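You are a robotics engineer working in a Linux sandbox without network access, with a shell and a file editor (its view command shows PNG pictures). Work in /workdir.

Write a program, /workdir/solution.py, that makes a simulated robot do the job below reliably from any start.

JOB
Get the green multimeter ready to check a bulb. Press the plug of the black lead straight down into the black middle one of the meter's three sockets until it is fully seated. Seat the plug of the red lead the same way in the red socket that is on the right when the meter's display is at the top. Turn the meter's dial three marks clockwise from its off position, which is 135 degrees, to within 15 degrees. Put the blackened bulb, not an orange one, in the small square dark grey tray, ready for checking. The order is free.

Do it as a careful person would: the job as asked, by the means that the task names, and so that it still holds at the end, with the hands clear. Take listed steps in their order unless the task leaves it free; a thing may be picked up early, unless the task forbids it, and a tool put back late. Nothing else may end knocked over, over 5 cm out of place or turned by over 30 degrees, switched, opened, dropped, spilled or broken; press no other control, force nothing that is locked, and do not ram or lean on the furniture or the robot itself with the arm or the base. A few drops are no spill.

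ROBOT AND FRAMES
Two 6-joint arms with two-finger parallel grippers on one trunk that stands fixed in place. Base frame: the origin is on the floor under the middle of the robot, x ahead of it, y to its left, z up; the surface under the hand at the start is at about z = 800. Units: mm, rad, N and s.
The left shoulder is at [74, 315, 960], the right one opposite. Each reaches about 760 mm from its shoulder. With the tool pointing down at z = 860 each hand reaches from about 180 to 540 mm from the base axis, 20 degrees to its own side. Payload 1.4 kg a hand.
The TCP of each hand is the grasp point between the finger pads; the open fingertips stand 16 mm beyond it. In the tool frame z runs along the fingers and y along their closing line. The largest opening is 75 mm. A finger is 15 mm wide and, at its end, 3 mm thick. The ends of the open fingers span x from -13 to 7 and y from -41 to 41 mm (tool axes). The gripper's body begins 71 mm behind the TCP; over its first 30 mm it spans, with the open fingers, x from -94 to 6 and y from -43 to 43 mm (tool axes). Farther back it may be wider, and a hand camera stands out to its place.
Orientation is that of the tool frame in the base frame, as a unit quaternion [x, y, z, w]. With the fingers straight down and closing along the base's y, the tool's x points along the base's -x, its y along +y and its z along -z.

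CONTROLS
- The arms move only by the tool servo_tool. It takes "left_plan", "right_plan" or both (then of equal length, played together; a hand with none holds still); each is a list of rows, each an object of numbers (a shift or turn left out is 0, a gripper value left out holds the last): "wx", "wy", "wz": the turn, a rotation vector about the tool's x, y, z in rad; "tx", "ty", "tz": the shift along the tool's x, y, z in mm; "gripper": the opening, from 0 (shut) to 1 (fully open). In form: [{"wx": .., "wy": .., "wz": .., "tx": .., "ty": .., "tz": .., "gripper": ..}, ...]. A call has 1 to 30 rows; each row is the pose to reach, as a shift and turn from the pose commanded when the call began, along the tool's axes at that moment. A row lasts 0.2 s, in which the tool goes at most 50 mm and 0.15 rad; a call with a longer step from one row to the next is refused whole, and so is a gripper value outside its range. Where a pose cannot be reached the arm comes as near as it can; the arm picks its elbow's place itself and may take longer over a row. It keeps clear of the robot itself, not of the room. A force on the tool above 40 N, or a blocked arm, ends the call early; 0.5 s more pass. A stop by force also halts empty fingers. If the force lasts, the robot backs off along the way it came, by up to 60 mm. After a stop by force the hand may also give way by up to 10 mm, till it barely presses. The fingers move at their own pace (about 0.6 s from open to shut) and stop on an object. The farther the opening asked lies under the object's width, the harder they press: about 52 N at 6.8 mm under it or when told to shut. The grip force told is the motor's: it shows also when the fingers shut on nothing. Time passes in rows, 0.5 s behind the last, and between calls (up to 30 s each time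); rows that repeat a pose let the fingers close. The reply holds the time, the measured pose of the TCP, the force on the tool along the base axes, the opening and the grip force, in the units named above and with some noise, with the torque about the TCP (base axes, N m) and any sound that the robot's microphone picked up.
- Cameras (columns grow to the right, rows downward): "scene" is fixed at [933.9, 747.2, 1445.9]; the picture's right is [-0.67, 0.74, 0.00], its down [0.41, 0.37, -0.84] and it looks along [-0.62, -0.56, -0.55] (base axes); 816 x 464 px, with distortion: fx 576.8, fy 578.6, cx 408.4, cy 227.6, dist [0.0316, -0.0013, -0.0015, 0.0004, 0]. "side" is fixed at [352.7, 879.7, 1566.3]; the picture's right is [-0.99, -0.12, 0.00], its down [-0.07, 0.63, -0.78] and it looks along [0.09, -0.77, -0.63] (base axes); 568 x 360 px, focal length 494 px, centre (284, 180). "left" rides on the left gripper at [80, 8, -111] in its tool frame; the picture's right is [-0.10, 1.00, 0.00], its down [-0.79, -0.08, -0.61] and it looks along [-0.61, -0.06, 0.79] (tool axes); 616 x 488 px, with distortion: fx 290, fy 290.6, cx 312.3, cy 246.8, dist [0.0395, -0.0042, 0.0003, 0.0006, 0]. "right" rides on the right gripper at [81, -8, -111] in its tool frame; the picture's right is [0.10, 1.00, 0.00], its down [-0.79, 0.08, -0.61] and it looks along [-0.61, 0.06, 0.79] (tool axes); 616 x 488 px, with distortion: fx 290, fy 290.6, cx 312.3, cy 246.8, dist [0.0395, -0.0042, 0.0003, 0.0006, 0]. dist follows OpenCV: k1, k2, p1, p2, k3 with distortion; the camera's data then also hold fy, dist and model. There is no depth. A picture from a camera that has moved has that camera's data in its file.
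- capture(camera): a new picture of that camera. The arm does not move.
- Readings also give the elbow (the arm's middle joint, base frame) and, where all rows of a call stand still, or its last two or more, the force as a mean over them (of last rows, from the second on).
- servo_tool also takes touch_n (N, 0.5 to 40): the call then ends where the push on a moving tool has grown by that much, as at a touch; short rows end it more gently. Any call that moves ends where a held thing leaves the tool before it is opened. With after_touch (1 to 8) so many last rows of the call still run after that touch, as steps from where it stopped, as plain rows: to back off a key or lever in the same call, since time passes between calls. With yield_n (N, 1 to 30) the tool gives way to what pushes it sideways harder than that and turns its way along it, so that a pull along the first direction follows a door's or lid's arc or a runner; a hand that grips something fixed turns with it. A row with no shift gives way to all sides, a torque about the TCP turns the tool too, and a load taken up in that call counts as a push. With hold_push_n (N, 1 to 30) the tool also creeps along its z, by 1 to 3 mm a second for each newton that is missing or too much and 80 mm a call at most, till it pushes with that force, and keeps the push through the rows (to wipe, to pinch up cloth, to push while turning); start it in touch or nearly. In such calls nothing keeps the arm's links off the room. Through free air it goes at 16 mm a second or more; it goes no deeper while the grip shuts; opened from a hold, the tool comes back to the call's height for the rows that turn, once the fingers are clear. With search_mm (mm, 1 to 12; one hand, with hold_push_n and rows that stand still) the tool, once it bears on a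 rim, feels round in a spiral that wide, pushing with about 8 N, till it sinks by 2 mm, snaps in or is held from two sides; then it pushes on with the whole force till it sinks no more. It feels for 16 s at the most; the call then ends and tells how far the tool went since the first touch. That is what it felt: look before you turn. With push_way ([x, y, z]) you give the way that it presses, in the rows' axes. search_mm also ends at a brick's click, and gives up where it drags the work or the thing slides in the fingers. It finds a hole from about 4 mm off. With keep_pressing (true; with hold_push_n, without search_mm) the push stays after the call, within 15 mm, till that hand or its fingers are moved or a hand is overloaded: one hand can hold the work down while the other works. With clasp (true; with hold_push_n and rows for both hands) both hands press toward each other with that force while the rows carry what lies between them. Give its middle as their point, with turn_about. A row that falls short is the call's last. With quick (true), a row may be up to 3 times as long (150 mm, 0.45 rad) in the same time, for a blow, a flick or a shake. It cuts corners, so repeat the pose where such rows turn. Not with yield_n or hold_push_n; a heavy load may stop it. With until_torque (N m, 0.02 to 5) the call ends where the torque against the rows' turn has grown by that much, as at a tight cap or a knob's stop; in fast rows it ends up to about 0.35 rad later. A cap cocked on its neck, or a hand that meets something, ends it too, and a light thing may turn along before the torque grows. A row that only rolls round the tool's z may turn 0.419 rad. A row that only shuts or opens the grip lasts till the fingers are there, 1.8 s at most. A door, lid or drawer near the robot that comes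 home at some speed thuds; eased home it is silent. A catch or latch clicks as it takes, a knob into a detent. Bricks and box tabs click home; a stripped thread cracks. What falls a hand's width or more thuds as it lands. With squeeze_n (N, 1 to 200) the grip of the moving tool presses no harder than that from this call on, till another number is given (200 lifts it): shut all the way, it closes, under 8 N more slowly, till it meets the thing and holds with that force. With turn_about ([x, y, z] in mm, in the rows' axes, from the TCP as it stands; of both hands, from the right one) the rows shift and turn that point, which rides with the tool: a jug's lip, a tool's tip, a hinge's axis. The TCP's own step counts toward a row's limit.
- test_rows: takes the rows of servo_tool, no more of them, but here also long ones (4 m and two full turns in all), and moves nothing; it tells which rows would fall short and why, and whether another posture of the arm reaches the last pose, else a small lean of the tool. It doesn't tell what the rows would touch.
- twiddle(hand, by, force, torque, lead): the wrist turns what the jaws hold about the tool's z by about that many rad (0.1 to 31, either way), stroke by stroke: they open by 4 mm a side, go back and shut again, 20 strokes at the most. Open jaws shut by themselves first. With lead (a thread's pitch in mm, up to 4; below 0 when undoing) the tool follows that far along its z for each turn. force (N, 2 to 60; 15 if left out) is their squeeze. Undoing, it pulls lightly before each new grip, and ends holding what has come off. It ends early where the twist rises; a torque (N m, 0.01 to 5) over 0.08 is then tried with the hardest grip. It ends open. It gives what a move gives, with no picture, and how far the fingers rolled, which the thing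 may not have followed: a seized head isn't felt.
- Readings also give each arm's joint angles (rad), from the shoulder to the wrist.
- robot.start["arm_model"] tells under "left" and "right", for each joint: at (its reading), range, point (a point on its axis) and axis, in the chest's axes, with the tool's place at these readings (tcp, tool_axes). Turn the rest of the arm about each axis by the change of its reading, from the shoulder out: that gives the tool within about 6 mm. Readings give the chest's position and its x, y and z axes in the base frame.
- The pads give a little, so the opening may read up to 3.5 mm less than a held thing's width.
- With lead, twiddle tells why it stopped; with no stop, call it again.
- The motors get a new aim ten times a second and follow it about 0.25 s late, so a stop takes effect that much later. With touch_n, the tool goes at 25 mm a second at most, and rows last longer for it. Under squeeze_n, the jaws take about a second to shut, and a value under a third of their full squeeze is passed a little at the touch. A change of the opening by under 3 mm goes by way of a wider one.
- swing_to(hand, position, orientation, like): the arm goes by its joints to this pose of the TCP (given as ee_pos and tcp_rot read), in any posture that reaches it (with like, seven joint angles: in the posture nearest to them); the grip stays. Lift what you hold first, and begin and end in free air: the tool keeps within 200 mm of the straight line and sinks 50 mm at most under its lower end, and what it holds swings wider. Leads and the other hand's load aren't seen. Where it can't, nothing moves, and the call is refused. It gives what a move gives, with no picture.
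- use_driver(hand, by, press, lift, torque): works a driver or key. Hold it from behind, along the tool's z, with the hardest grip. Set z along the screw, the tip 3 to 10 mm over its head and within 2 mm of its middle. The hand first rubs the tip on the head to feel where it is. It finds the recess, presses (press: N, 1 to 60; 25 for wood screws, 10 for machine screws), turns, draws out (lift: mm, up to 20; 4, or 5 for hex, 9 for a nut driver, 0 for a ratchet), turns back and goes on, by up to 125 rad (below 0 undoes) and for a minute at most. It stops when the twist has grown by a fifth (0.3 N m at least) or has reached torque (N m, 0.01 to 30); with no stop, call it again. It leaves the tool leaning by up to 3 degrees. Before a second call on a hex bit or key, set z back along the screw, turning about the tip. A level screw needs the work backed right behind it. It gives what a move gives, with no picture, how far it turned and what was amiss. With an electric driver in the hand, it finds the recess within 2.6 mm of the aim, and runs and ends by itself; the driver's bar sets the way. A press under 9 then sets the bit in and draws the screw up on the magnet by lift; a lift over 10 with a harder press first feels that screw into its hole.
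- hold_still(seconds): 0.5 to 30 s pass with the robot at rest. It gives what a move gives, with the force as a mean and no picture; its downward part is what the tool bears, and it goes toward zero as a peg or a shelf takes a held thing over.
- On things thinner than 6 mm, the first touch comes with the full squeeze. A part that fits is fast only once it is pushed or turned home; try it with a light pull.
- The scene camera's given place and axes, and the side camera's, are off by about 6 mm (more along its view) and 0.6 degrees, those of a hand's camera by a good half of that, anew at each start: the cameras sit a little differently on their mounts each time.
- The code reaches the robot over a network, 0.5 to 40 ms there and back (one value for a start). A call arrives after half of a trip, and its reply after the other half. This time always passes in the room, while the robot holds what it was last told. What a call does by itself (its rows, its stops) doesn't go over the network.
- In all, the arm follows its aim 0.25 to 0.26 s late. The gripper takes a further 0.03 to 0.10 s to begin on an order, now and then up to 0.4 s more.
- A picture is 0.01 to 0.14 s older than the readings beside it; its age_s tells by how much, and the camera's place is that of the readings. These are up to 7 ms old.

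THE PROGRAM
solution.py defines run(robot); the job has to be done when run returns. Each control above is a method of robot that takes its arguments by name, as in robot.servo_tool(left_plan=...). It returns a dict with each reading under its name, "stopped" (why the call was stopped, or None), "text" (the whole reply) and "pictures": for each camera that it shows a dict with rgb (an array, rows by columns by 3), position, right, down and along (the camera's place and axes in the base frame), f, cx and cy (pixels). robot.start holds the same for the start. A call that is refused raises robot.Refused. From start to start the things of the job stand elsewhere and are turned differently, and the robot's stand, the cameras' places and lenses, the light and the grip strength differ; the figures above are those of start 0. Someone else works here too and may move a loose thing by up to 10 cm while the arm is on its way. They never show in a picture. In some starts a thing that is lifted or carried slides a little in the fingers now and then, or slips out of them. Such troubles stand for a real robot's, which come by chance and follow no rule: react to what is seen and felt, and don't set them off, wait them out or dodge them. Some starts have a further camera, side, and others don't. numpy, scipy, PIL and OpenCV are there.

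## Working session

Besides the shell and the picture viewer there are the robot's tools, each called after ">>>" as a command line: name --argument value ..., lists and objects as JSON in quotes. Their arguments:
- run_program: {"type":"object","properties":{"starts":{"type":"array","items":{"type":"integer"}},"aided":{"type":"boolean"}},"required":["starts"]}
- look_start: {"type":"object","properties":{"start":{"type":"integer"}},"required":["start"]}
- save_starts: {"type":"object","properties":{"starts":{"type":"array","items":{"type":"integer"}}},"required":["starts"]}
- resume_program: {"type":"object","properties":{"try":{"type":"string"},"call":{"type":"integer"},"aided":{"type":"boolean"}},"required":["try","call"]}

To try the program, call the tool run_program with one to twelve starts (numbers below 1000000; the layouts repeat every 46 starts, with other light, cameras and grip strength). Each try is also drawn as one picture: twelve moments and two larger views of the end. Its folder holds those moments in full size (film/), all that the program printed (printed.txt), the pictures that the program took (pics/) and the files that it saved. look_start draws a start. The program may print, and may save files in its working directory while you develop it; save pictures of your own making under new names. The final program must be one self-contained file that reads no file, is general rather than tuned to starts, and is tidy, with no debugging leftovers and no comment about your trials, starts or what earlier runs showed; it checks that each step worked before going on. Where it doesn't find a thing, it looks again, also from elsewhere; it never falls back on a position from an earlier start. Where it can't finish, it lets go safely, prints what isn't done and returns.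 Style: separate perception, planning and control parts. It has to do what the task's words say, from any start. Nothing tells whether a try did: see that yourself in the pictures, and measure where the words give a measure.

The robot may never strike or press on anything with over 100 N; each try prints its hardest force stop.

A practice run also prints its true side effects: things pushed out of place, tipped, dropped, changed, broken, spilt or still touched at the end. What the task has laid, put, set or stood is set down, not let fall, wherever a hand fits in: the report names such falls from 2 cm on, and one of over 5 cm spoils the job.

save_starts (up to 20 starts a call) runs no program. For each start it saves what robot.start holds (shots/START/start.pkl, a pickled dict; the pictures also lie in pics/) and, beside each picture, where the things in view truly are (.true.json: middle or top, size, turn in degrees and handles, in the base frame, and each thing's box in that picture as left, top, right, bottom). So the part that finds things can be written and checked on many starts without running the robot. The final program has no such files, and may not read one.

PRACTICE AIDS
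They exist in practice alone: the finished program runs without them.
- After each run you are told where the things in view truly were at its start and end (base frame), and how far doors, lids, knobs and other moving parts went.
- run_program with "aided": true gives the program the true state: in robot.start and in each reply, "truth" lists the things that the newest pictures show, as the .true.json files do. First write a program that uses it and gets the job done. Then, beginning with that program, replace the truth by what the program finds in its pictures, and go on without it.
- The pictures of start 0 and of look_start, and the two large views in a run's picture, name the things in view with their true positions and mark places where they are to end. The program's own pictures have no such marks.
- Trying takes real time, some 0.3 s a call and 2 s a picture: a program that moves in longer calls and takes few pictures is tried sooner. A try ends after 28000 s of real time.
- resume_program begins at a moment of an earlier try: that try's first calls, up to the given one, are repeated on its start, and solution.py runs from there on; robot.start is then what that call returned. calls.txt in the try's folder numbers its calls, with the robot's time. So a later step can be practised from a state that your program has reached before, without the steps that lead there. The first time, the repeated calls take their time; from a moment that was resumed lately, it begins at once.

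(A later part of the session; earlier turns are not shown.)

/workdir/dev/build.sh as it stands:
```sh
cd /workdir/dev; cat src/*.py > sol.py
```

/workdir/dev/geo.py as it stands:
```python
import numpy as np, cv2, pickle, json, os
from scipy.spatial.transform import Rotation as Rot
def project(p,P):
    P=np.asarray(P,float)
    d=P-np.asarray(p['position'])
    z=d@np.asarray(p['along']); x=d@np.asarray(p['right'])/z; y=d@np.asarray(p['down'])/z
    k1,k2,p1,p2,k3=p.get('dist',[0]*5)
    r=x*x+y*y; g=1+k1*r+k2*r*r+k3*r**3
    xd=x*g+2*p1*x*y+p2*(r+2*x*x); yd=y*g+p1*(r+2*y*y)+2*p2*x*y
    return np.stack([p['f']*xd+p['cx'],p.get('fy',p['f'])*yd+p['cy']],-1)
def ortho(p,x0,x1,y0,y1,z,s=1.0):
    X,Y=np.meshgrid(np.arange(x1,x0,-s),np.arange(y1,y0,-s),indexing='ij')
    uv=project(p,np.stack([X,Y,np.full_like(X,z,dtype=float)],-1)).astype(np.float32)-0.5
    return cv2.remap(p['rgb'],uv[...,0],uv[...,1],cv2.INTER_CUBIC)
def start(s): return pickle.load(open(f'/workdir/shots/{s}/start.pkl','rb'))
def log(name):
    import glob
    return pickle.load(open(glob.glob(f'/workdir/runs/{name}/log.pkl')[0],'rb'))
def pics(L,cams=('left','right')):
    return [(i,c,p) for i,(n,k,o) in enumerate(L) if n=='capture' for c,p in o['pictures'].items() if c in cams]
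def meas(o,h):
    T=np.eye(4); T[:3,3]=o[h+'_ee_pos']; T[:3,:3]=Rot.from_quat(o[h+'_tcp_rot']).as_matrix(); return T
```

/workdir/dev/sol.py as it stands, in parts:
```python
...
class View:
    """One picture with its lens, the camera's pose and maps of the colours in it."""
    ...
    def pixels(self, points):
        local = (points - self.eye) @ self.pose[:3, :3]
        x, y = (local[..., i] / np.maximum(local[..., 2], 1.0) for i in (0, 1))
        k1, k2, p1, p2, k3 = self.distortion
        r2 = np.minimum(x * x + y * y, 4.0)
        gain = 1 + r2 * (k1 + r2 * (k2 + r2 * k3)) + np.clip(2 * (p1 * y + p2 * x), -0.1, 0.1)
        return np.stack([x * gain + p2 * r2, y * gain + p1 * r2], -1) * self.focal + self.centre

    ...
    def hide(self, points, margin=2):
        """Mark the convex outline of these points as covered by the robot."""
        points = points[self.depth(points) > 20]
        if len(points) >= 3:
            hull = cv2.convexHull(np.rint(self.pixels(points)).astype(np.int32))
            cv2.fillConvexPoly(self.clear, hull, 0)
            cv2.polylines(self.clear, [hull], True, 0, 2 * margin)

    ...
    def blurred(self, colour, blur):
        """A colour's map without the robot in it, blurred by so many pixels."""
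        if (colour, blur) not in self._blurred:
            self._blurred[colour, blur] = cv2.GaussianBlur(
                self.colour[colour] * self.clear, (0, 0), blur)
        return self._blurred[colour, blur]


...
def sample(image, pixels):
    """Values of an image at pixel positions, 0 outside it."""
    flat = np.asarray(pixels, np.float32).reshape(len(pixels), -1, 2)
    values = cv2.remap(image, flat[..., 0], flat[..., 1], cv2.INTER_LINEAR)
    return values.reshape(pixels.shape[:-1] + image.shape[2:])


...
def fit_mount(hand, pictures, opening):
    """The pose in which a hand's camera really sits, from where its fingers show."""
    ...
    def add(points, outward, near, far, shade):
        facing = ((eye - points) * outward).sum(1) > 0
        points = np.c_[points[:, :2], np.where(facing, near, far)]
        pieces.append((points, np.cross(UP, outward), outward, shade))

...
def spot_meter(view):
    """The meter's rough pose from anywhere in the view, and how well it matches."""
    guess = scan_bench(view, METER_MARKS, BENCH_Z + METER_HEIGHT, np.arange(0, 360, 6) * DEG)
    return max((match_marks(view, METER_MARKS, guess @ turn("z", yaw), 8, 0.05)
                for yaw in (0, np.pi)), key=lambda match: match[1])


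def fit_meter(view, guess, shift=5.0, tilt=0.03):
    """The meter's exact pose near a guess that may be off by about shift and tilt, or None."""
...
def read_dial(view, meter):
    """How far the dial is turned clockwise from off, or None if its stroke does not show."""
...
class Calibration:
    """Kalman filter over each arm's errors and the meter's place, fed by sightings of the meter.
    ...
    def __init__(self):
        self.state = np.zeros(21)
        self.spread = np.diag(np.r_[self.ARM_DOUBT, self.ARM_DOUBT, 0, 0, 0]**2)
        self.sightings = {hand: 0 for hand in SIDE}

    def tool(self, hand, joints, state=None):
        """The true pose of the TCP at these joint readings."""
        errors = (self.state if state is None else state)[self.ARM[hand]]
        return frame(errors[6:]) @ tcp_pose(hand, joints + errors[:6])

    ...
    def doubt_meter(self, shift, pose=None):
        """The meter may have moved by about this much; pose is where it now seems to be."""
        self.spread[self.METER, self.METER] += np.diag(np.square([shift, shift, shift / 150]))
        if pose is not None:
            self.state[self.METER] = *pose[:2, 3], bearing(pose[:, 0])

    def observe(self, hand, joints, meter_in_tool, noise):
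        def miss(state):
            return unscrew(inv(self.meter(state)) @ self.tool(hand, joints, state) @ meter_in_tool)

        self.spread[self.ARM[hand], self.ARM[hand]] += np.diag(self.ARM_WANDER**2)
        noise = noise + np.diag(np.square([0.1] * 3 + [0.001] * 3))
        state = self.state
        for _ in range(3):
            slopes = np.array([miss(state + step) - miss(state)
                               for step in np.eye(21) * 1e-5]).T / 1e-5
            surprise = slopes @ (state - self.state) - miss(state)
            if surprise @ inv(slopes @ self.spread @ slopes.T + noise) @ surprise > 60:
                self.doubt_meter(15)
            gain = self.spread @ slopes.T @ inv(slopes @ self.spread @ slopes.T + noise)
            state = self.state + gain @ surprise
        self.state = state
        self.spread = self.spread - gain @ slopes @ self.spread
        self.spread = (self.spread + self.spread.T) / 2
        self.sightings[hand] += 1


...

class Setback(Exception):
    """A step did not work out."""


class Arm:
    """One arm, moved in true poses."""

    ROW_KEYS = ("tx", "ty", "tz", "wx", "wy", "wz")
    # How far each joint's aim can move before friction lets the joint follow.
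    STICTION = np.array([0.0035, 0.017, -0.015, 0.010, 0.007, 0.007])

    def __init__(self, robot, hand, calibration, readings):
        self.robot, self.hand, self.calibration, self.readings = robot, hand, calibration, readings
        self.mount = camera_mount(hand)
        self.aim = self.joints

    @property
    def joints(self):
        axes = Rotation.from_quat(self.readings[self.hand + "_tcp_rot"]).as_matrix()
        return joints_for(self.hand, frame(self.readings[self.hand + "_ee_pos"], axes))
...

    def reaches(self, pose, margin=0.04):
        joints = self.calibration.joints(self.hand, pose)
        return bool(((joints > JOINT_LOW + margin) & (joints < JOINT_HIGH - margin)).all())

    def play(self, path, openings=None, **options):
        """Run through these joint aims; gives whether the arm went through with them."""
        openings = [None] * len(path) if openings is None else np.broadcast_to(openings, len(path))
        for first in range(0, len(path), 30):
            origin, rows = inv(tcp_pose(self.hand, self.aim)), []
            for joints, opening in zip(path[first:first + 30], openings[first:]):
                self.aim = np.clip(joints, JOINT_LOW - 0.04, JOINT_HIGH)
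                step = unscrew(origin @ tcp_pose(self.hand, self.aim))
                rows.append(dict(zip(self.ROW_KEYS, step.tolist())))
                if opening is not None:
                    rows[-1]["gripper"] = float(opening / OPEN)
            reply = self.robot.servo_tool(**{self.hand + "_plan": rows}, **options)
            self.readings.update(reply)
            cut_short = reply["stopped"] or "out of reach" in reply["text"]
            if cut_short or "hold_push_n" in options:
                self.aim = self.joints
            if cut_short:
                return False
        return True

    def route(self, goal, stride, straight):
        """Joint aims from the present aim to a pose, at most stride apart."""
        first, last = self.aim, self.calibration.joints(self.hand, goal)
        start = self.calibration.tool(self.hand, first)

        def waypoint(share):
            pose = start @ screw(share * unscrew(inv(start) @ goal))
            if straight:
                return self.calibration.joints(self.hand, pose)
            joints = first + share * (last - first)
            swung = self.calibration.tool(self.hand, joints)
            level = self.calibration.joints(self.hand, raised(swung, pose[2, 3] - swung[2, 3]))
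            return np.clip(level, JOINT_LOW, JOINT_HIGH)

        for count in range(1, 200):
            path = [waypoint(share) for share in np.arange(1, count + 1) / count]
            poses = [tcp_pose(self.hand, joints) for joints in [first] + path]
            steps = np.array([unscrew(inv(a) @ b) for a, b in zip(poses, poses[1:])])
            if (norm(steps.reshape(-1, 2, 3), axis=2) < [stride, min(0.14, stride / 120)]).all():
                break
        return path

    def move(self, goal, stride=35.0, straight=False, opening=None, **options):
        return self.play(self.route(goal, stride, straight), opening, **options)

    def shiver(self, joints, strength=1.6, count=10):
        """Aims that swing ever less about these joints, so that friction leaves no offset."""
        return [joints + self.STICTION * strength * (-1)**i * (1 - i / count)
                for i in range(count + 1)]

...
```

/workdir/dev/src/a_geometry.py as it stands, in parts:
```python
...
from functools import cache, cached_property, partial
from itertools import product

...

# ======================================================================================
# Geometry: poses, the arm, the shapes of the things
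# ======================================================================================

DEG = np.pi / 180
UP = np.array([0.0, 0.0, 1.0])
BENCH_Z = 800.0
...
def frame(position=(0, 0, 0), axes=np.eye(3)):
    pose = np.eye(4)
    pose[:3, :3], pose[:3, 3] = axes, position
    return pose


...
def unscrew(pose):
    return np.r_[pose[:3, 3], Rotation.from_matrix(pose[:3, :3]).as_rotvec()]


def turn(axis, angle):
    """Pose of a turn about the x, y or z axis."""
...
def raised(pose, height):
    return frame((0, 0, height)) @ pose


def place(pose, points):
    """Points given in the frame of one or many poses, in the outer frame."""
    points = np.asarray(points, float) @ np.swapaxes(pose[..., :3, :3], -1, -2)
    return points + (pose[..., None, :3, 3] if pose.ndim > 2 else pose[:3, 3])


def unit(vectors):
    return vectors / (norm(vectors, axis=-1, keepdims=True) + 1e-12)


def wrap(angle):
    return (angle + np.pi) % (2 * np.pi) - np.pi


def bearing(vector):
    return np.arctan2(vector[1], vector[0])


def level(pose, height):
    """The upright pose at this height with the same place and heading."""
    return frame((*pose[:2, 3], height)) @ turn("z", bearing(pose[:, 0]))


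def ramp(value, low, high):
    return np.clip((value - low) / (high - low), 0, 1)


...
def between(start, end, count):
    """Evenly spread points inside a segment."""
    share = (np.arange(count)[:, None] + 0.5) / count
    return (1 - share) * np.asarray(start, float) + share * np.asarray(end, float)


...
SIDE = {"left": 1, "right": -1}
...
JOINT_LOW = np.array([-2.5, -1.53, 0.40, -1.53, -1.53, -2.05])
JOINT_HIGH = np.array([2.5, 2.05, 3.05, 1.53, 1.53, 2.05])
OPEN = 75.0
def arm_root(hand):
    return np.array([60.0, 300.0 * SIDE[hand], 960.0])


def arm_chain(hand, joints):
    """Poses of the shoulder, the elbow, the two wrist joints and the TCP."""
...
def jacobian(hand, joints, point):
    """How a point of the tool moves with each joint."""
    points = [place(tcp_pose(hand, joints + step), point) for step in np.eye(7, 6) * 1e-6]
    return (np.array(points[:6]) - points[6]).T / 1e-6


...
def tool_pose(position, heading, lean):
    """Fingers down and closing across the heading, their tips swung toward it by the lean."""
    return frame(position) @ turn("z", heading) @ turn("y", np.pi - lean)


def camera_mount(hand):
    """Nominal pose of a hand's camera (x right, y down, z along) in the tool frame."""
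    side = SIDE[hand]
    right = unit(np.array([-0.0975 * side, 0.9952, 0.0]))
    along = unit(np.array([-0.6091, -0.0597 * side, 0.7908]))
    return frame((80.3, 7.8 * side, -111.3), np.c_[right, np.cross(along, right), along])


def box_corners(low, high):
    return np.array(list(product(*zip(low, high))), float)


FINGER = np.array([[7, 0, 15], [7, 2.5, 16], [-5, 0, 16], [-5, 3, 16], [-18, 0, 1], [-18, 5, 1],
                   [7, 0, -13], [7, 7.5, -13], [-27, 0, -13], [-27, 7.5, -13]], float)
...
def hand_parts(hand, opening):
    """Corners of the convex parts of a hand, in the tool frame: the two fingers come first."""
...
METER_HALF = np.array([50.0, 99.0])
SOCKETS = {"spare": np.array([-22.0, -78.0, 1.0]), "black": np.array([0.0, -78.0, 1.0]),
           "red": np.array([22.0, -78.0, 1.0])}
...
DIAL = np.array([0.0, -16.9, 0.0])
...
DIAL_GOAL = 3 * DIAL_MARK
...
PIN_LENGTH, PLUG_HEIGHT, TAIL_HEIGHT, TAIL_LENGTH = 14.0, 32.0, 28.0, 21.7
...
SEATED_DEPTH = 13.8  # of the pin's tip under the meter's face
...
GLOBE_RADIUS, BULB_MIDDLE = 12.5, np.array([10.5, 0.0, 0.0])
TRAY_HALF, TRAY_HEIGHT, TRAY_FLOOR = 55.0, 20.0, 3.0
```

```bash
cd /workdir/dev; cat > src/e_planning.py <<'E'


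# ======================================================================================
# Planning
# ======================================================================================

TRAVEL_Z = 905.0  # with the TCP this high the hand clears everything on the bench
Box = namedtuple("Box", "pose half")


def box(pose, middle, half):
    return Box(pose @ frame(middle), np.array(half, float))


def meter_boxes(meter):
    """The case, the row of buttons, the dial's disc and, last, the sweep of the dial's bar."""
    return [box(meter, (0, 0, -19), (*METER_HALF, 20)), box(meter, (0, 26.5, 0), (34, 7, 6)),
            box(meter, DIAL, (19, 19, 4.5)), box(meter, DIAL, (19, 19, 14))]


def plug_boxes(plug):
    return [box(plug, (0, 0, PLUG_HEIGHT / 2), (4.6, 4.6, PLUG_HEIGHT / 2)),
            box(plug, (14, 0, TAIL_HEIGHT), (14, 3, 3.5))]


def tray_boxes(tray):
    return [box(tray @ turn("z", k * np.pi / 2), (TRAY_HALF - 2, 0, 0),
                (2, TRAY_HALF, TRAY_HEIGHT / 2)) for k in range(4)]


@cache
def hand_points(hand, opening):
    """Points all over a hand, in the tool frame."""
    lines = [np.linspace(a, b, 7) for part in hand_parts(hand, opening)
             for a, b in combinations(part, 2)]
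    return np.unique(np.vstack(lines).round(1), axis=0)


def gaps(points, boxes):
    """How far each point is from the nearest box."""
    return np.min([(np.abs(place(inv(b.pose), points)) - b.half).max(1) for b in boxes], 0)


def fingertip_pose(point, heading, lean):
    """The tool pose that puts the lowest part of the fingertips at this point."""
    lowest = np.array([np.clip(1 + 12 * lean, -5, 6.8), 0, 15])
    pose = tool_pose(point, heading, lean) @ frame(-lowest)
    return raised(pose, point[2] - place(pose, FINGER)[:, 2].min())


def plug_hold(heading, lean):
    """The tool's pose in a plug's frame for a hold on its barrel."""
    return fingertip_pose(np.array([0, 0, 18.5]), heading, lean)


def park_pose(hand):
    return tool_pose((290, 390 * SIDE[hand], 960), 0.35 * SIDE[hand], 0.2)


def cheapest(options, trouble):
    """The rest of the option whose first entry, its cost, is least."""
    best = min(options, key=lambda option: option[0], default=[np.inf])
    if best[0] == np.inf:
        raise Setback(trouble)
    return best[1:] if len(best) > 2 else best[1]


class Planner:
    """Chooses poses that an arm reaches with room to spare and that touch nothing."""

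    def __init__(self, calibration):
        self.calibration = calibration

    def slack(self, hand, pose):
        """How far the joints are from their limits at this pose."""
        joints = self.calibration.joints(hand, pose)
        return np.minimum(joints - JOINT_LOW, JOINT_HIGH - joints).min()

    def cost(self, hand, pose, opening, boxes, lift=12.0):
        """How awkward it is to come down into a pose; infinite where that cannot be done."""
        slack = min(self.slack(hand, pose), self.slack(hand, raised(pose, lift)))
        if slack < 0.04:
            return np.inf
        points = hand_points(hand, opening)
        placed = place(pose, points)
        room = np.minimum(gaps(placed, boxes), placed[:, 2] - BENCH_Z + 4)
        room = (room - 0.035 * norm(points, axis=1)).min()
        return np.inf if room < 0 else 0.15 / slack + 2 / (1 + room)

    def viewpoint(self, hand, target, swing, distance):
        """A pose high over the bench from which the hand's camera has the target in sight."""
        spot = camera_mount(hand)[:3, 3] + distance * np.array([-0.27, 0, 0.96])
        outward = bearing(target - arm_root(hand))
        options = []
        for lean, share, back in product(range(-5, 51, 5), (1, 0.5, 0), range(0, 241, 30)):
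            pose = tool_pose(target, outward + share * swing, lean * DEG) @ frame(-spot)
            pose[:3, 3] -= back * turn("z", outward)[:3, 0]
            pose[2, 3] = max(pose[2, 3], TRAVEL_Z - 10)
            if self.slack(hand, pose) > 0.1:
                options.append((abs(lean - 5) + 25 * (1 - share) + back / 2, pose))
        return cheapest(options, "no place to look from")

    def dial_stroke(self, start, goal):
        """The hand, its opening and its poses for turning the dial as far as one hold allows."""
        meter = self.calibration.meter()
        angles = np.linspace(start, goal, max(1, round(abs(goal - start) / (15 * DEG))) + 1)
        options = []
        for hand, quarter, lean in product(SIDE, range(4), range(0, 51, 5)):
            opening = 60 if quarter % 2 else 28  # across the bar's ends, or its sides
            poses = [meter @ fingertip_pose(DIAL + 7 * UP, quarter * np.pi / 2 - angle, lean * DEG)
                     for angle in angles]
            costs = list(takewhile(np.isfinite, (
                self.cost(hand, pose, opening, meter_boxes(meter)[:-1]) for pose in poses)))
            count = len(costs) if len(costs) == len(poses) else (len(costs) - 1) // 3 * 3 + 1
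            if count > 1:
                options.append((max(costs[:count]) + lean / 30 + 1.5 * (quarter % 2) - 0.4 * count,
                                hand, opening, poses[:count]))
        return cheapest(options, "the dial is out of reach")

    def seating(self, colour, hold, seated):
        """Options of cost and the plug's pose in its socket, for a hold given in its frame."""
        meter = self.calibration.meter()
        socket = place(meter, SOCKETS[colour] * [1, 1, 0] - SEATED_DEPTH * UP)
        other = place(meter, SOCKETS["red" if colour == "black" else "black"])
        taken = [b for plug in seated for b in plug_boxes(plug)]
        outward = bearing(socket - arm_root("left"))
        for swing in np.arange(-105, 106, 15) * DEG:
            yaw = outward + swing - bearing(hold[:, 1]) + np.pi / 2
            plug = frame(socket) @ turn("z", yaw)
            cost = self.cost("left", plug @ hold, 17, meter_boxes(meter) + taken, 20)
            toward_other = abs(wrap(yaw - bearing(other - socket)))
            if toward_other < 40 * DEG or taken and gaps(
                    place(plug, between((5, 0, TAIL_HEIGHT), (30, 0, TAIL_HEIGHT), 6)), taken).min() < 5:
                continue
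            yield cost + 0.5 * swing**2 + 2 * ramp(toward_other, 90 * DEG, 40 * DEG), plug

    def plug_grasp(self, colour, plug, seated, boxes):
        """The tool's pose in a standing plug's frame, good both for taking and for seating it.

        The closing fingers turn a plug whose tail lies askew between them."""
        options = []
        for heading, lean in product((0, np.pi), np.arange(5, 53, 4) * DEG):
            later = min((cost for cost, _ in self.seating(colour, plug_hold(heading, lean), seated)),
                        default=np.inf)
            for skew in np.arange(-60, 61, 10) * DEG if later < np.inf else ():
                hold = plug_hold(heading + skew, lean)
                options.append((later + self.cost("left", plug @ hold, 36, boxes) + 8 * skew**2
                                + 3 * (lean - 25 * DEG)**2 + 0.25 * heading, hold))
        return cheapest(options, f"no way to take the {colour} plug to its socket")

    def bulb_placings(self, hold, tray):
        """Options of cost and the tool's pose with the bulb lying in the tray."""
        boxes = meter_boxes(self.calibration.meter()) + tray_boxes(tray)
        for yaw in np.arange(0, 360, 15) * DEG:
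            bulb = level(tray, BENCH_Z + TRAY_FLOOR + GLOBE_RADIUS) @ turn("z", yaw) @ frame(-BULB_MIDDLE)
            swing = wrap(bearing((bulb @ hold)[:, 1]) - np.pi / 2 - bearing(tray[:3, 3] - arm_root("right")))
            yield self.cost("right", bulb @ hold, 40, boxes, 35) + 0.2 * swing**2, bulb @ hold

    def bulb_grasp(self, bulb, tray, view):
        """The tool's pose in the frame of the levelled bulb, for a hold on its globe."""
        bulb = level(bulb, bulb[2, 3])
        boxes = meter_boxes(self.calibration.meter()) + tray_boxes(tray)
        options = []
        for heading, lean in product(np.arange(0, 360, 15) * DEG, np.arange(5, 51, 5) * DEG):
            hold = fingertip_pose(-7.5 * UP, heading, lean)
            cost = self.cost("right", bulb @ hold, 46, boxes + [box(bulb, (25, 0, -4), (9, 7, 7))])
            if cost < np.inf and abs(np.sin(heading)) < 0.8:
                points = place(bulb @ hold, hand_points("right", 46))
                low = view.pixels(points[points[:, 2] < BENCH_Z + 42])
                cost += 30 * sample(view.blurred("black", 2), low).mean()
                options.append((cost + 3 * np.sin(heading)**2 + lean, hold))
        return cheapest(((cost + min(c for c, _ in self.bulb_placings(hold, tray)), hold)
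                         for cost, hold in options), "no way to take the bulb to the tray")
E
python - <<'E'
s=open('src/a_geometry.py').read()
s=s.replace('import product','import combinations, product, takewhile')
s=s.replace('''

# ======================================================================================
# Geometry''','''


class Setback(Exception):
    """A step did not work out."""


# ======================================================================================
# Geometry''')
open('src/a_geometry.py','w').write(s)
s=open('src/f_control.py').read()
s=s.replace('''class Setback(Exception):
    """A step did not work out."""


''','')
s=s.replace('''0.010, 0.007, 0.007])
''','''0.010, 0.007, 0.007])
    STIFFNESS = np.array([80e3, 80e3, 80e3, 10e3, 10e3, 10e3])  # of the joints, in N mm / rad
''')
a=s.index('    def reaches('); b=s.index('    def play(')
s=s[:a]+s[b:]
a=s.index('    def shiver(')
s=s[:a]+'''    def rise(self, height=TRAVEL_Z, stride=15.0):
        """Go straight up to this height, drawing the hand in where the reach ends."""
        goal = self.calibration.tool(self.hand, self.aim)
        if goal[2, 3] < height - 12:
            goal[2, 3] = height
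            self.move(goal, stride, True)

    def travel(self, goal, stride=35.0, opening=None):
        """Go to a pose, or to the place above it, at a height that clears the bench."""
        self.rise()
        if not self.move(raised(goal, max(0, TRAVEL_Z - 10 - goal[2, 3])), stride, opening=opening):
            raise Setback(f"the {self.hand} arm was held up on its way")

    def shiver(self, joints, strength=1.6, count=10):
        """Aims that swing ever less about these joints, so that friction leaves no offset."""
        return [joints + self.STICTION * strength * (-1)**i * (1 - i / count)
                for i in range(count + 1)]

    def settle(self, goal, tolerance=1.2, tries=3):
        """Come to rest on a nearby pose in free air."""
        for _ in range(tries):
            path = self.route(goal, 12, True)
            if not self.play(path + self.shiver(path[-1])):
                raise Setback(f"the {self.hand} hand met something")
            if norm(self.pose[:3, 3] - goal[:3, 3]) < tolerance:
                break

    def land(self, point, target, tolerance=0.0015):
        """Put a point of the tool down on a target a few millimetres below it.

        The light wrist joints take aim while friction holds the others; then the shoulder
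        alone lowers the hand, on a path that friction cannot bend."""
        def turns():
            return np.linalg.solve(jacobian(self.hand, self.joints, point)[:, [1, 3, 4]],
                                   target - place(self.pose, point))

        for _ in range(5):
            if norm(turns()[1:]) < tolerance:
                break
            aim = np.r_[self.aim[:3], self.joints[3:5] + np.clip(turns()[1:], -0.05, 0.05), self.aim[5]]
            self.play(self.shiver(aim, np.array([0, 0, 0, 1.6, 1.6, 0]), 8))
        aim = self.aim.copy()
        aim[1] = self.joints[1] + turns()[0] + 1.8 * self.STICTION[1]
        self.play(list(np.linspace(self.aim, aim, 7)[1:]))

    def bearing_down(self, pose, point, force):
        """The joint aims at which the soft arm holds a pose while a point of it presses down."""
        joints = self.calibration.joints(self.hand, pose)
        return joints - force * jacobian(self.hand, joints, point)[2] / self.STIFFNESS

    def press(self, pose, point, force, rows=5):
        self.play(list(np.linspace(self.aim, self.bearing_down(pose, point, force), rows + 1)[1:]))

    def grip(self, squeeze):
        """Shut the fingers on what is between them; gives the opening that is left."""
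        self.play([self.aim] * 7, 0, squeeze_n=squeeze)
        return self.opening

    def open(self, opening=OPEN):
        self.play([self.aim] * 3, opening)
'''
s=s.replace('''            if cut_short or "hold_push_n" in options:
                self.aim = self.joints
            if cut_short:
                return False
''','''            if cut_short:
                self.aim = self.joints
                return False
''').replace('''            if straight:
                return self.calibration.joints(self.hand, pose)
            joints = first + share * (last - first)
            swung = self.calibration.tool(self.hand, joints)
            level = self.calibration.joints(self.hand, raised(swung, pose[2, 3] - swung[2, 3]))
            return np.clip(level, JOINT_LOW, JOINT_HIGH)
''','''            if not straight:
                swung = self.calibration.tool(self.hand, first + share * (last - first))
                pose = raised(swung, pose[2, 3] - swung[2, 3])
            return self.nearest(pose)
''').replace('''first, last = self.aim, self.calibration.joints(self.hand, goal)''','''first, last = self.aim, self.nearest(goal)''').replace('''    def route(''','''    def nearest(self, pose):
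        """The joints for a pose, which is drawn in toward the shoulder if it is too far out."""
        inward = unit((arm_root(self.hand) - pose[:3, 3]) * [1, 1, 0])
        for distance in range(0, 80, 2):
            joints = self.calibration.joints(self.hand, frame(distance * inward) @ pose)
            if joints[2] > JOINT_LOW[2] and joints[3] < JOINT_HIGH[3]:
                break
        return np.clip(joints, JOINT_LOW, JOINT_HIGH)

    def route(''')
open('src/f_control.py','w').write(s)
s=open('src/d_calibration.py').read()
s+='''

class Eyes:
    """Takes pictures, blanks the robot out of them and keeps the calibration up to date."""

    def __init__(self, robot, arms, calibration):
        self.robot, self.arms, self.calibration = robot, arms, calibration
        self.fixed = [name for name in ("scene", "side") if name in robot.start["pictures"]]
        self.mounts = {hand: camera_mount(hand) for hand in SIDE}

    def picture(self, camera):
        return self.robot.capture(camera=camera)["pictures"][camera]

    def blank_robot(self, view, camera):
        for hand, arm in self.arms.items():
            for part in hand_parts(hand, arm.opening):
                view.hide(place(arm.pose, part), 1 if hand == camera else 6)
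            chain = [pose[:3, 3] for pose in arm_chain(hand, arm.joints)[:4]]
            for link in zip(chain, chain[1:]) if hand != camera else ():
                view.hide(np.vstack([box_corners(end - 42, end + 42) for end in link]))
        return view

    def overviews(self):
        for camera in self.fixed:
            yield self.blank_robot(View(self.picture(camera)), camera)

    def learn_mount(self, hand):
        """Find how the camera sits on its open hand; gives whether the fingers showed well."""
        self.mounts[hand], share = fit_mount(hand, [self.picture(hand)], OPEN)
        return share > 0.75

    def look(self, hand, learn=True):
        """A view from a hand, and the meter's pose relative to that hand if it shows."""
        arm, calibration = self.arms[hand], self.calibration
        view = self.blank_robot(View(self.picture(hand), arm.pose @ self.mounts[hand]), hand)
        doubt = (5, 0.03) if calibration.trusted[hand] else (14, 0.08)
        fit = fit_meter(view, calibration.meter(), *doubt)
        if fit is None:
            return view, None
        meter_in_tool = inv(arm.pose) @ fit.pose
        if learn:
            calibration.observe(hand, arm.joints, meter_in_tool, fit.spread)
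            view.pose = arm.pose @ self.mounts[hand]
        return view, meter_in_tool
'''
s=s.replace('self.sightings = {hand: 0 for hand in SIDE}','self.trusted = dict.fromkeys(SIDE, False)').replace('self.sightings[hand] += 1','self.trusted[hand] = True')
s=s.replace('''bearing(pose[:, 0])
''','''bearing(pose[:, 0])
            self.trusted = dict.fromkeys(SIDE, False)
''')
open('src/d_calibration.py','w').write(s)
E
cat > src/g_job.py <<'E'


# ======================================================================================
# The job
# ======================================================================================

class Job:
    # Places that a hand's camera is aimed at, one after another, to search the bench.
    SURVEY = {"left": [(480, 260), (620, 300), (400, 130), (600, 130), (450, 420)],
              "right": [(540, -140), (400, -230), (600, -280), (380, -50), (620, -20)]}

    def __init__(self, robot):
        self.calibration = Calibration()
        readings = dict(robot.start)
        self.arms = {hand: Arm(robot, hand, self.calibration, readings) for hand in SIDE}
        self.eyes = Eyes(robot, self.arms, self.calibration)
        self.planner = Planner(self.calibration)
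        self.seated = {}
        self.mounted = set()

    @property
    def meter(self):
        return self.calibration.meter()

    # --- Looking ---------------------------------------------------------------------

    def park(self, hand):
        arm = self.arms[hand]
        if norm(arm.pose[:3, 3] - park_pose(hand)[:3, 3]) > 30:
            arm.rise(TRAVEL_Z + 25)
            arm.travel(park_pose(hand), opening=OPEN)

    def look_at(self, hand, target, swing=0.0, distance=210.0):
        """Clear the bench of the other arm and aim this hand's camera at a point."""
        self.park("left" if hand == "right" else "right")
        self.arms[hand].travel(self.planner.viewpoint(hand, target, swing, distance))
        if hand not in self.mounted and self.eyes.learn_mount(hand):
            self.mounted.add(hand)
        return self.eyes.look(hand)

    def survey(self, hand):
        """Views of the bench: the fixed cameras' first, then the hand's from several places."""
        yield from self.eyes.overviews()
        for x, y in self.SURVEY[hand]:
            yield self.look_at(hand, np.array([x, y, BENCH_Z]), distance=270)[0]

    def sight_meter(self, hand, swing=0.0):
        """A close view of the meter; it is searched for if it is not where it was."""
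        if any(self.calibration.trusted.values()):
            view, seen = self.look_at(hand, place(self.meter, DIAL), swing, 190)
            if seen is not None:
                return view
        for overview in self.survey(hand):
            pose, score = spot_meter(overview)
            if score > 0.25:
                self.calibration.doubt_meter(12, pose)
                view, seen = self.look_at(hand, place(self.meter, DIAL), swing)
                if seen is not None:
                    return view
        raise Setback("the meter was not found")

    # --- The dial --------------------------------------------------------------------

    def dial_angle(self, hand):
        for swing in (0, 0.6, -0.6):
            angle = read_dial(self.sight_meter(hand, swing), self.meter)
            if angle is not None:
                return angle
        raise Setback("the dial's pointer was not seen")

    def set_dial(self):
        hand = "left"
        for _ in range(8):
            angle = self.dial_angle(hand)
            if abs(angle - DIAL_GOAL) < 7 * DEG:
                return
            chosen, opening, poses = self.planner.dial_stroke(angle, DIAL_GOAL)
            poses = inv(self.meter) @ np.array(poses)
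            if chosen != hand:
                hand = chosen
                self.sight_meter(hand)
            self.stroke_dial(self.arms[hand], opening, poses)
        raise Setback("the dial does not stay at its mark")

    def stroke_dial(self, arm, opening, poses):
        """Take the dial's bar and turn it through these poses, given in the meter's frame."""
        before = self.meter
        arm.travel(self.meter @ poses[0], opening=opening)
        if self.eyes.look(arm.hand)[1] is None or norm((self.meter - before)[:3, 3]) > 10:
            return arm.open()
        arm.settle(raised(self.meter @ poses[0], 14), 3)
        self.eyes.look(arm.hand)
        arm.settle(raised(self.meter @ poses[0], 0.5), 1.5)
        if abs(arm.grip(30) - (opening - 20)) < 5:
            off = inv(self.meter @ poses[0]) @ arm.pose
            aims = [arm.aim] + [arm.bearing_down(self.meter @ pose @ off, 12 * UP, 3) for pose in poses]
            arm.play([aim for pair in zip(aims, aims[1:]) for aim in np.linspace(*pair, 4)[1:]])
            arm.press(self.meter @ poses[-1] @ off, 12 * UP, 0, 3)
        arm.open(opening)
        arm.rise()
        arm.open()
E
cat > x6.py <<'E'
def run(robot):
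    j=Job(robot)
    for h in SIDE: j.park(h)
    try: j.set_dial()
    except Setback as e: note('SETBACK',e)
    j.sight_meter('right')
    for h in('right','left'):
        for v in j.survey(h): pass
        for k in(0,1):
            for sw in(-.6,.6): j.look_at(h,np.array([*j.SURVEY[h][k],820.]),sw)
E
cat > rec.py <<'E'


import pickle, sys, time, traceback
class Rec:
    def __init__(s,robot):
        s.r=robot; s.start=robot.start; s.Refused=robot.Refused; s.log=[]; s.job=None; s.out=open('out.txt','w'); s.last=None
    def __getattr__(s,n):
        f=getattr(s.r,n)
        def g(**k):
            out=f(**k); s.log.append((n,k,out))
            if n!='capture':
                extra=[l for l in out['text'].split('\n') if not l.startswith(('left_','right_','chest','clock','left joints','right joints','stops so far'))]
                if extra: note('   reply',*extra)
            return out
        return g
    def save(s): pickle.dump([('start',{},s.start)]+s.log,open('log.pkl','wb')); s.out.close()
def note(*a):
    np.set_printoptions(suppress=True,precision=1,linewidth=200)
    print(len(REC.log),*[round(float(x),2) if isinstance(x,(float,np.floating)) else x for x in a],file=REC.out)
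def keep(**k): REC.log[-1][2].setdefault('dbg',{}).update(k)
def deg6(T): return None if T is None else unscrew(T)/[1,1,1,DEG,DEG,DEG]
def spy(owner,name,after):
    g=globals(); f=g.get(name) if owner is None else getattr(owner,name,None)
    if f is None: return
    def w(*a,**k):
        r=f(*a,**k); after(r,*a,**k); return r
    if owner is None: g[name]=w
    else: setattr(owner,name,w)
def _look(r,s,hand,*a,**k):
    keep(pose=r[0].pose,tool=s.arms[hand].pose,meter=s.calibration.meter(),clear=np.packbits(r[0].clear>0),seen=r[1],mount=s.mounts[hand])
spy(Eyes,'look',_look)
spy(Eyes,'blank_robot',lambda r,s,*a:keep(pose=r.pose,meter=s.calibration.meter(),clear=np.packbits(r.clear>0)))
spy(None,'fit_meter',lambda f,v,g,*a:note('  meter fit',*((f.matched,f.share,deg6(inv(g)@f.pose)) if f else ['none'])))
spy(None,'fit_mount',lambda r,h,*a:note('mount',h,r[1],r[0][:3,3]))
spy(None,'spot_meter',lambda r,v:note('spot meter',deg6(r[0]),r[1]))
spy(None,'read_dial',lambda r,*a:note('dial',None if r is None else round(r/DEG)))
spy(None,'spot_plug',lambda r,c,m,v,*a:note('spot plug',c,len(v),deg6(r)))
spy(None,'spot_bulb',lambda r,m,v:note('spot bulb',len(v),deg6(r)))
spy(None,'spot_tray',lambda r,*a:note('spot tray',deg6(r)))
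spy(Planner,'dial_stroke',lambda r,*a:note('stroke',r[0],r[1],len(r[2]),'lean',round(np.arccos(-r[2][0][2,2])/DEG)))
spy(Arm,'grip',lambda r,s,*a:note('grip',s.hand,r,s.readings[s.hand+'_finger_force']))
spy(Arm,'settle',lambda r,s,g,*a:note('  settled',s.pose[:3,3]-g[:3,3]))
spy(Setback,'__init__',lambda r,s,*a:note('SETBACK',*a))
_run=run
def run(robot):
    global REC
    REC=Rec(robot)
    try: _run(REC)
    except Exception: note(traceback.format_exc()); raise
    finally: REC.save()
E
sh build.sh; cat sol.py x6.py rec.py > ../solution.py; cat > t.py <<'E'
from sol import *
from geo import *
import time
M=pickle.load(open('meters.pkl','rb'))
for s,(P,T) in M.items():
    if s==20: continue
    c=Calibration(); c.doubt_meter(1,P); pl=Planner(c); a=0; out=[]; t=time.time()
    try:
        while a<DIAL_GOAL-.01:
            h,o,ps=pl.dial_stroke(a,DIAL_GOAL); a+=(len(ps)-1)*15*DEG; out.append((h[0],o,len(ps),round(np.arccos(-ps[0][2,2])/DEG)))
    except Setback as e: out.append(e)
    ok=[[l for l in range(5,53,4) if min([x[0] for x in pl.seating(col,plug_hold(0,l*DEG),[])],default=np.inf)<np.inf] for col in('red','black')]
    print(s,out,[(o[0],o[-1]) if o else None for o in ok],round(time.time()-t,1))
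E
python t.py
```

```text
0 [('l', 28, 10, 5)] [(13, 49), (5, 49)] 0.2
1 [('r', 28, 10, 0)] [(5, 49), (5, 49)] 0.3
2 [('l', 28, 10, 0)] [(5, 49), (5, 49)] 0.3
3 [('l', 28, 10, 0)] [(5, 49), (5, 49)] 0.3
4 [('r', 28, 10, 5)] [(5, 49), (5, 49)] 0.3
5 [('r', 28, 7, 20), ('l', 28, 4, 15)] [(5, 49), (5, 49)] 0.3
6 [('l', 28, 7, 30), ('r', 28, 4, 25)] [(33, 49), (29, 49)] 0.2
7 [('l', 28, 7, 15), ('r', 28, 4, 15)] [(17, 49), (13, 49)] 0.3
8 [('l', 28, 10, 5)] [(17, 49), (17, 49)] 0.2
9 [('r', 28, 7, 40), ('l', 28, 4, 15)] [(5, 49), (5, 49)] 0.3
10 [('l', 60, 4, 45), Setback('the dial is out of reach')] [None, None] 0.1
11 [('l', 28, 7, 15), ('r', 28, 4, 15)] [(21, 49), (13, 49)] 0.3
12 [('r', 28, 7, 35), ('l', 28, 4, 20)] [(29, 49), (29, 49)] 0.2
13 [('l', 28, 7, 25), ('r', 28, 4, 50)] [(29, 49), (25, 49)] 0.2
14 [('r', 28, 7, 35), ('l', 28, 4, 35)] [(37, 49), (41, 49)] 0.1
15 [('r', 28, 7, 25), ('l', 28, 4, 20)] [(5, 49), (5, 49)] 0.3
16 [('l', 60, 10, 10)] [(5, 49), (5, 49)] 0.3
17 [('r', 28, 7, 35), ('l', 28, 4, 20)] [(29, 49), (29, 49)] 0.2
18 [('l', 28, 10, 0)] [(5, 49), (5, 49)] 0.3
19 [('r', 28, 10, 5)] [(13, 49), (17, 49)] 0.2
21 [('l', 28, 10, 5)] [(5, 49), (5, 49)] 0.3
22 [('r', 28, 7, 40), ('l', 28, 4, 15)] [(21, 49), (21, 49)] 0.2
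23 [('r', 28, 7, 30), ('l', 28, 4, 20)] [(5, 49), (5, 49)] 0.3
24 [('l', 28, 10, 10)] [(5, 49), (5, 49)] 0.3
25 [('r', 28, 10, 25)] [(5, 49), (5, 49)] 0.3
26 [('l', 28, 10, 10)] [(21, 49), (21, 49)] 0.2
27 [('r', 28, 10, 5)] [(13, 49), (5, 49)] 0.2
28 [('r', 28, 7, 5), ('r', 28, 4, 5)] [(33, 49), (33, 49)] 0.2
30 [('r', 28, 7, 30), ('l', 28, 4, 35)] [(17, 49), (17, 49)] 0.2
31 [('r', 28, 10, 40)] [(13, 49), (5, 49)] 0.2
32 [('l', 60, 4, 35), ('r', 28, 4, 50), ('l', 28, 4, 35)] [(41, 49), (41, 49)] 0.1
33 [('r', 28, 10, 5)] [(5, 49), (5, 49)] 0.3
34 [('l', 60, 7, 35), ('r', 28, 4, 35)] [(21, 49), (17, 49)] 0.2
35 [('l', 28, 10, 0)] [(5, 49), (5, 49)] 0.3
```

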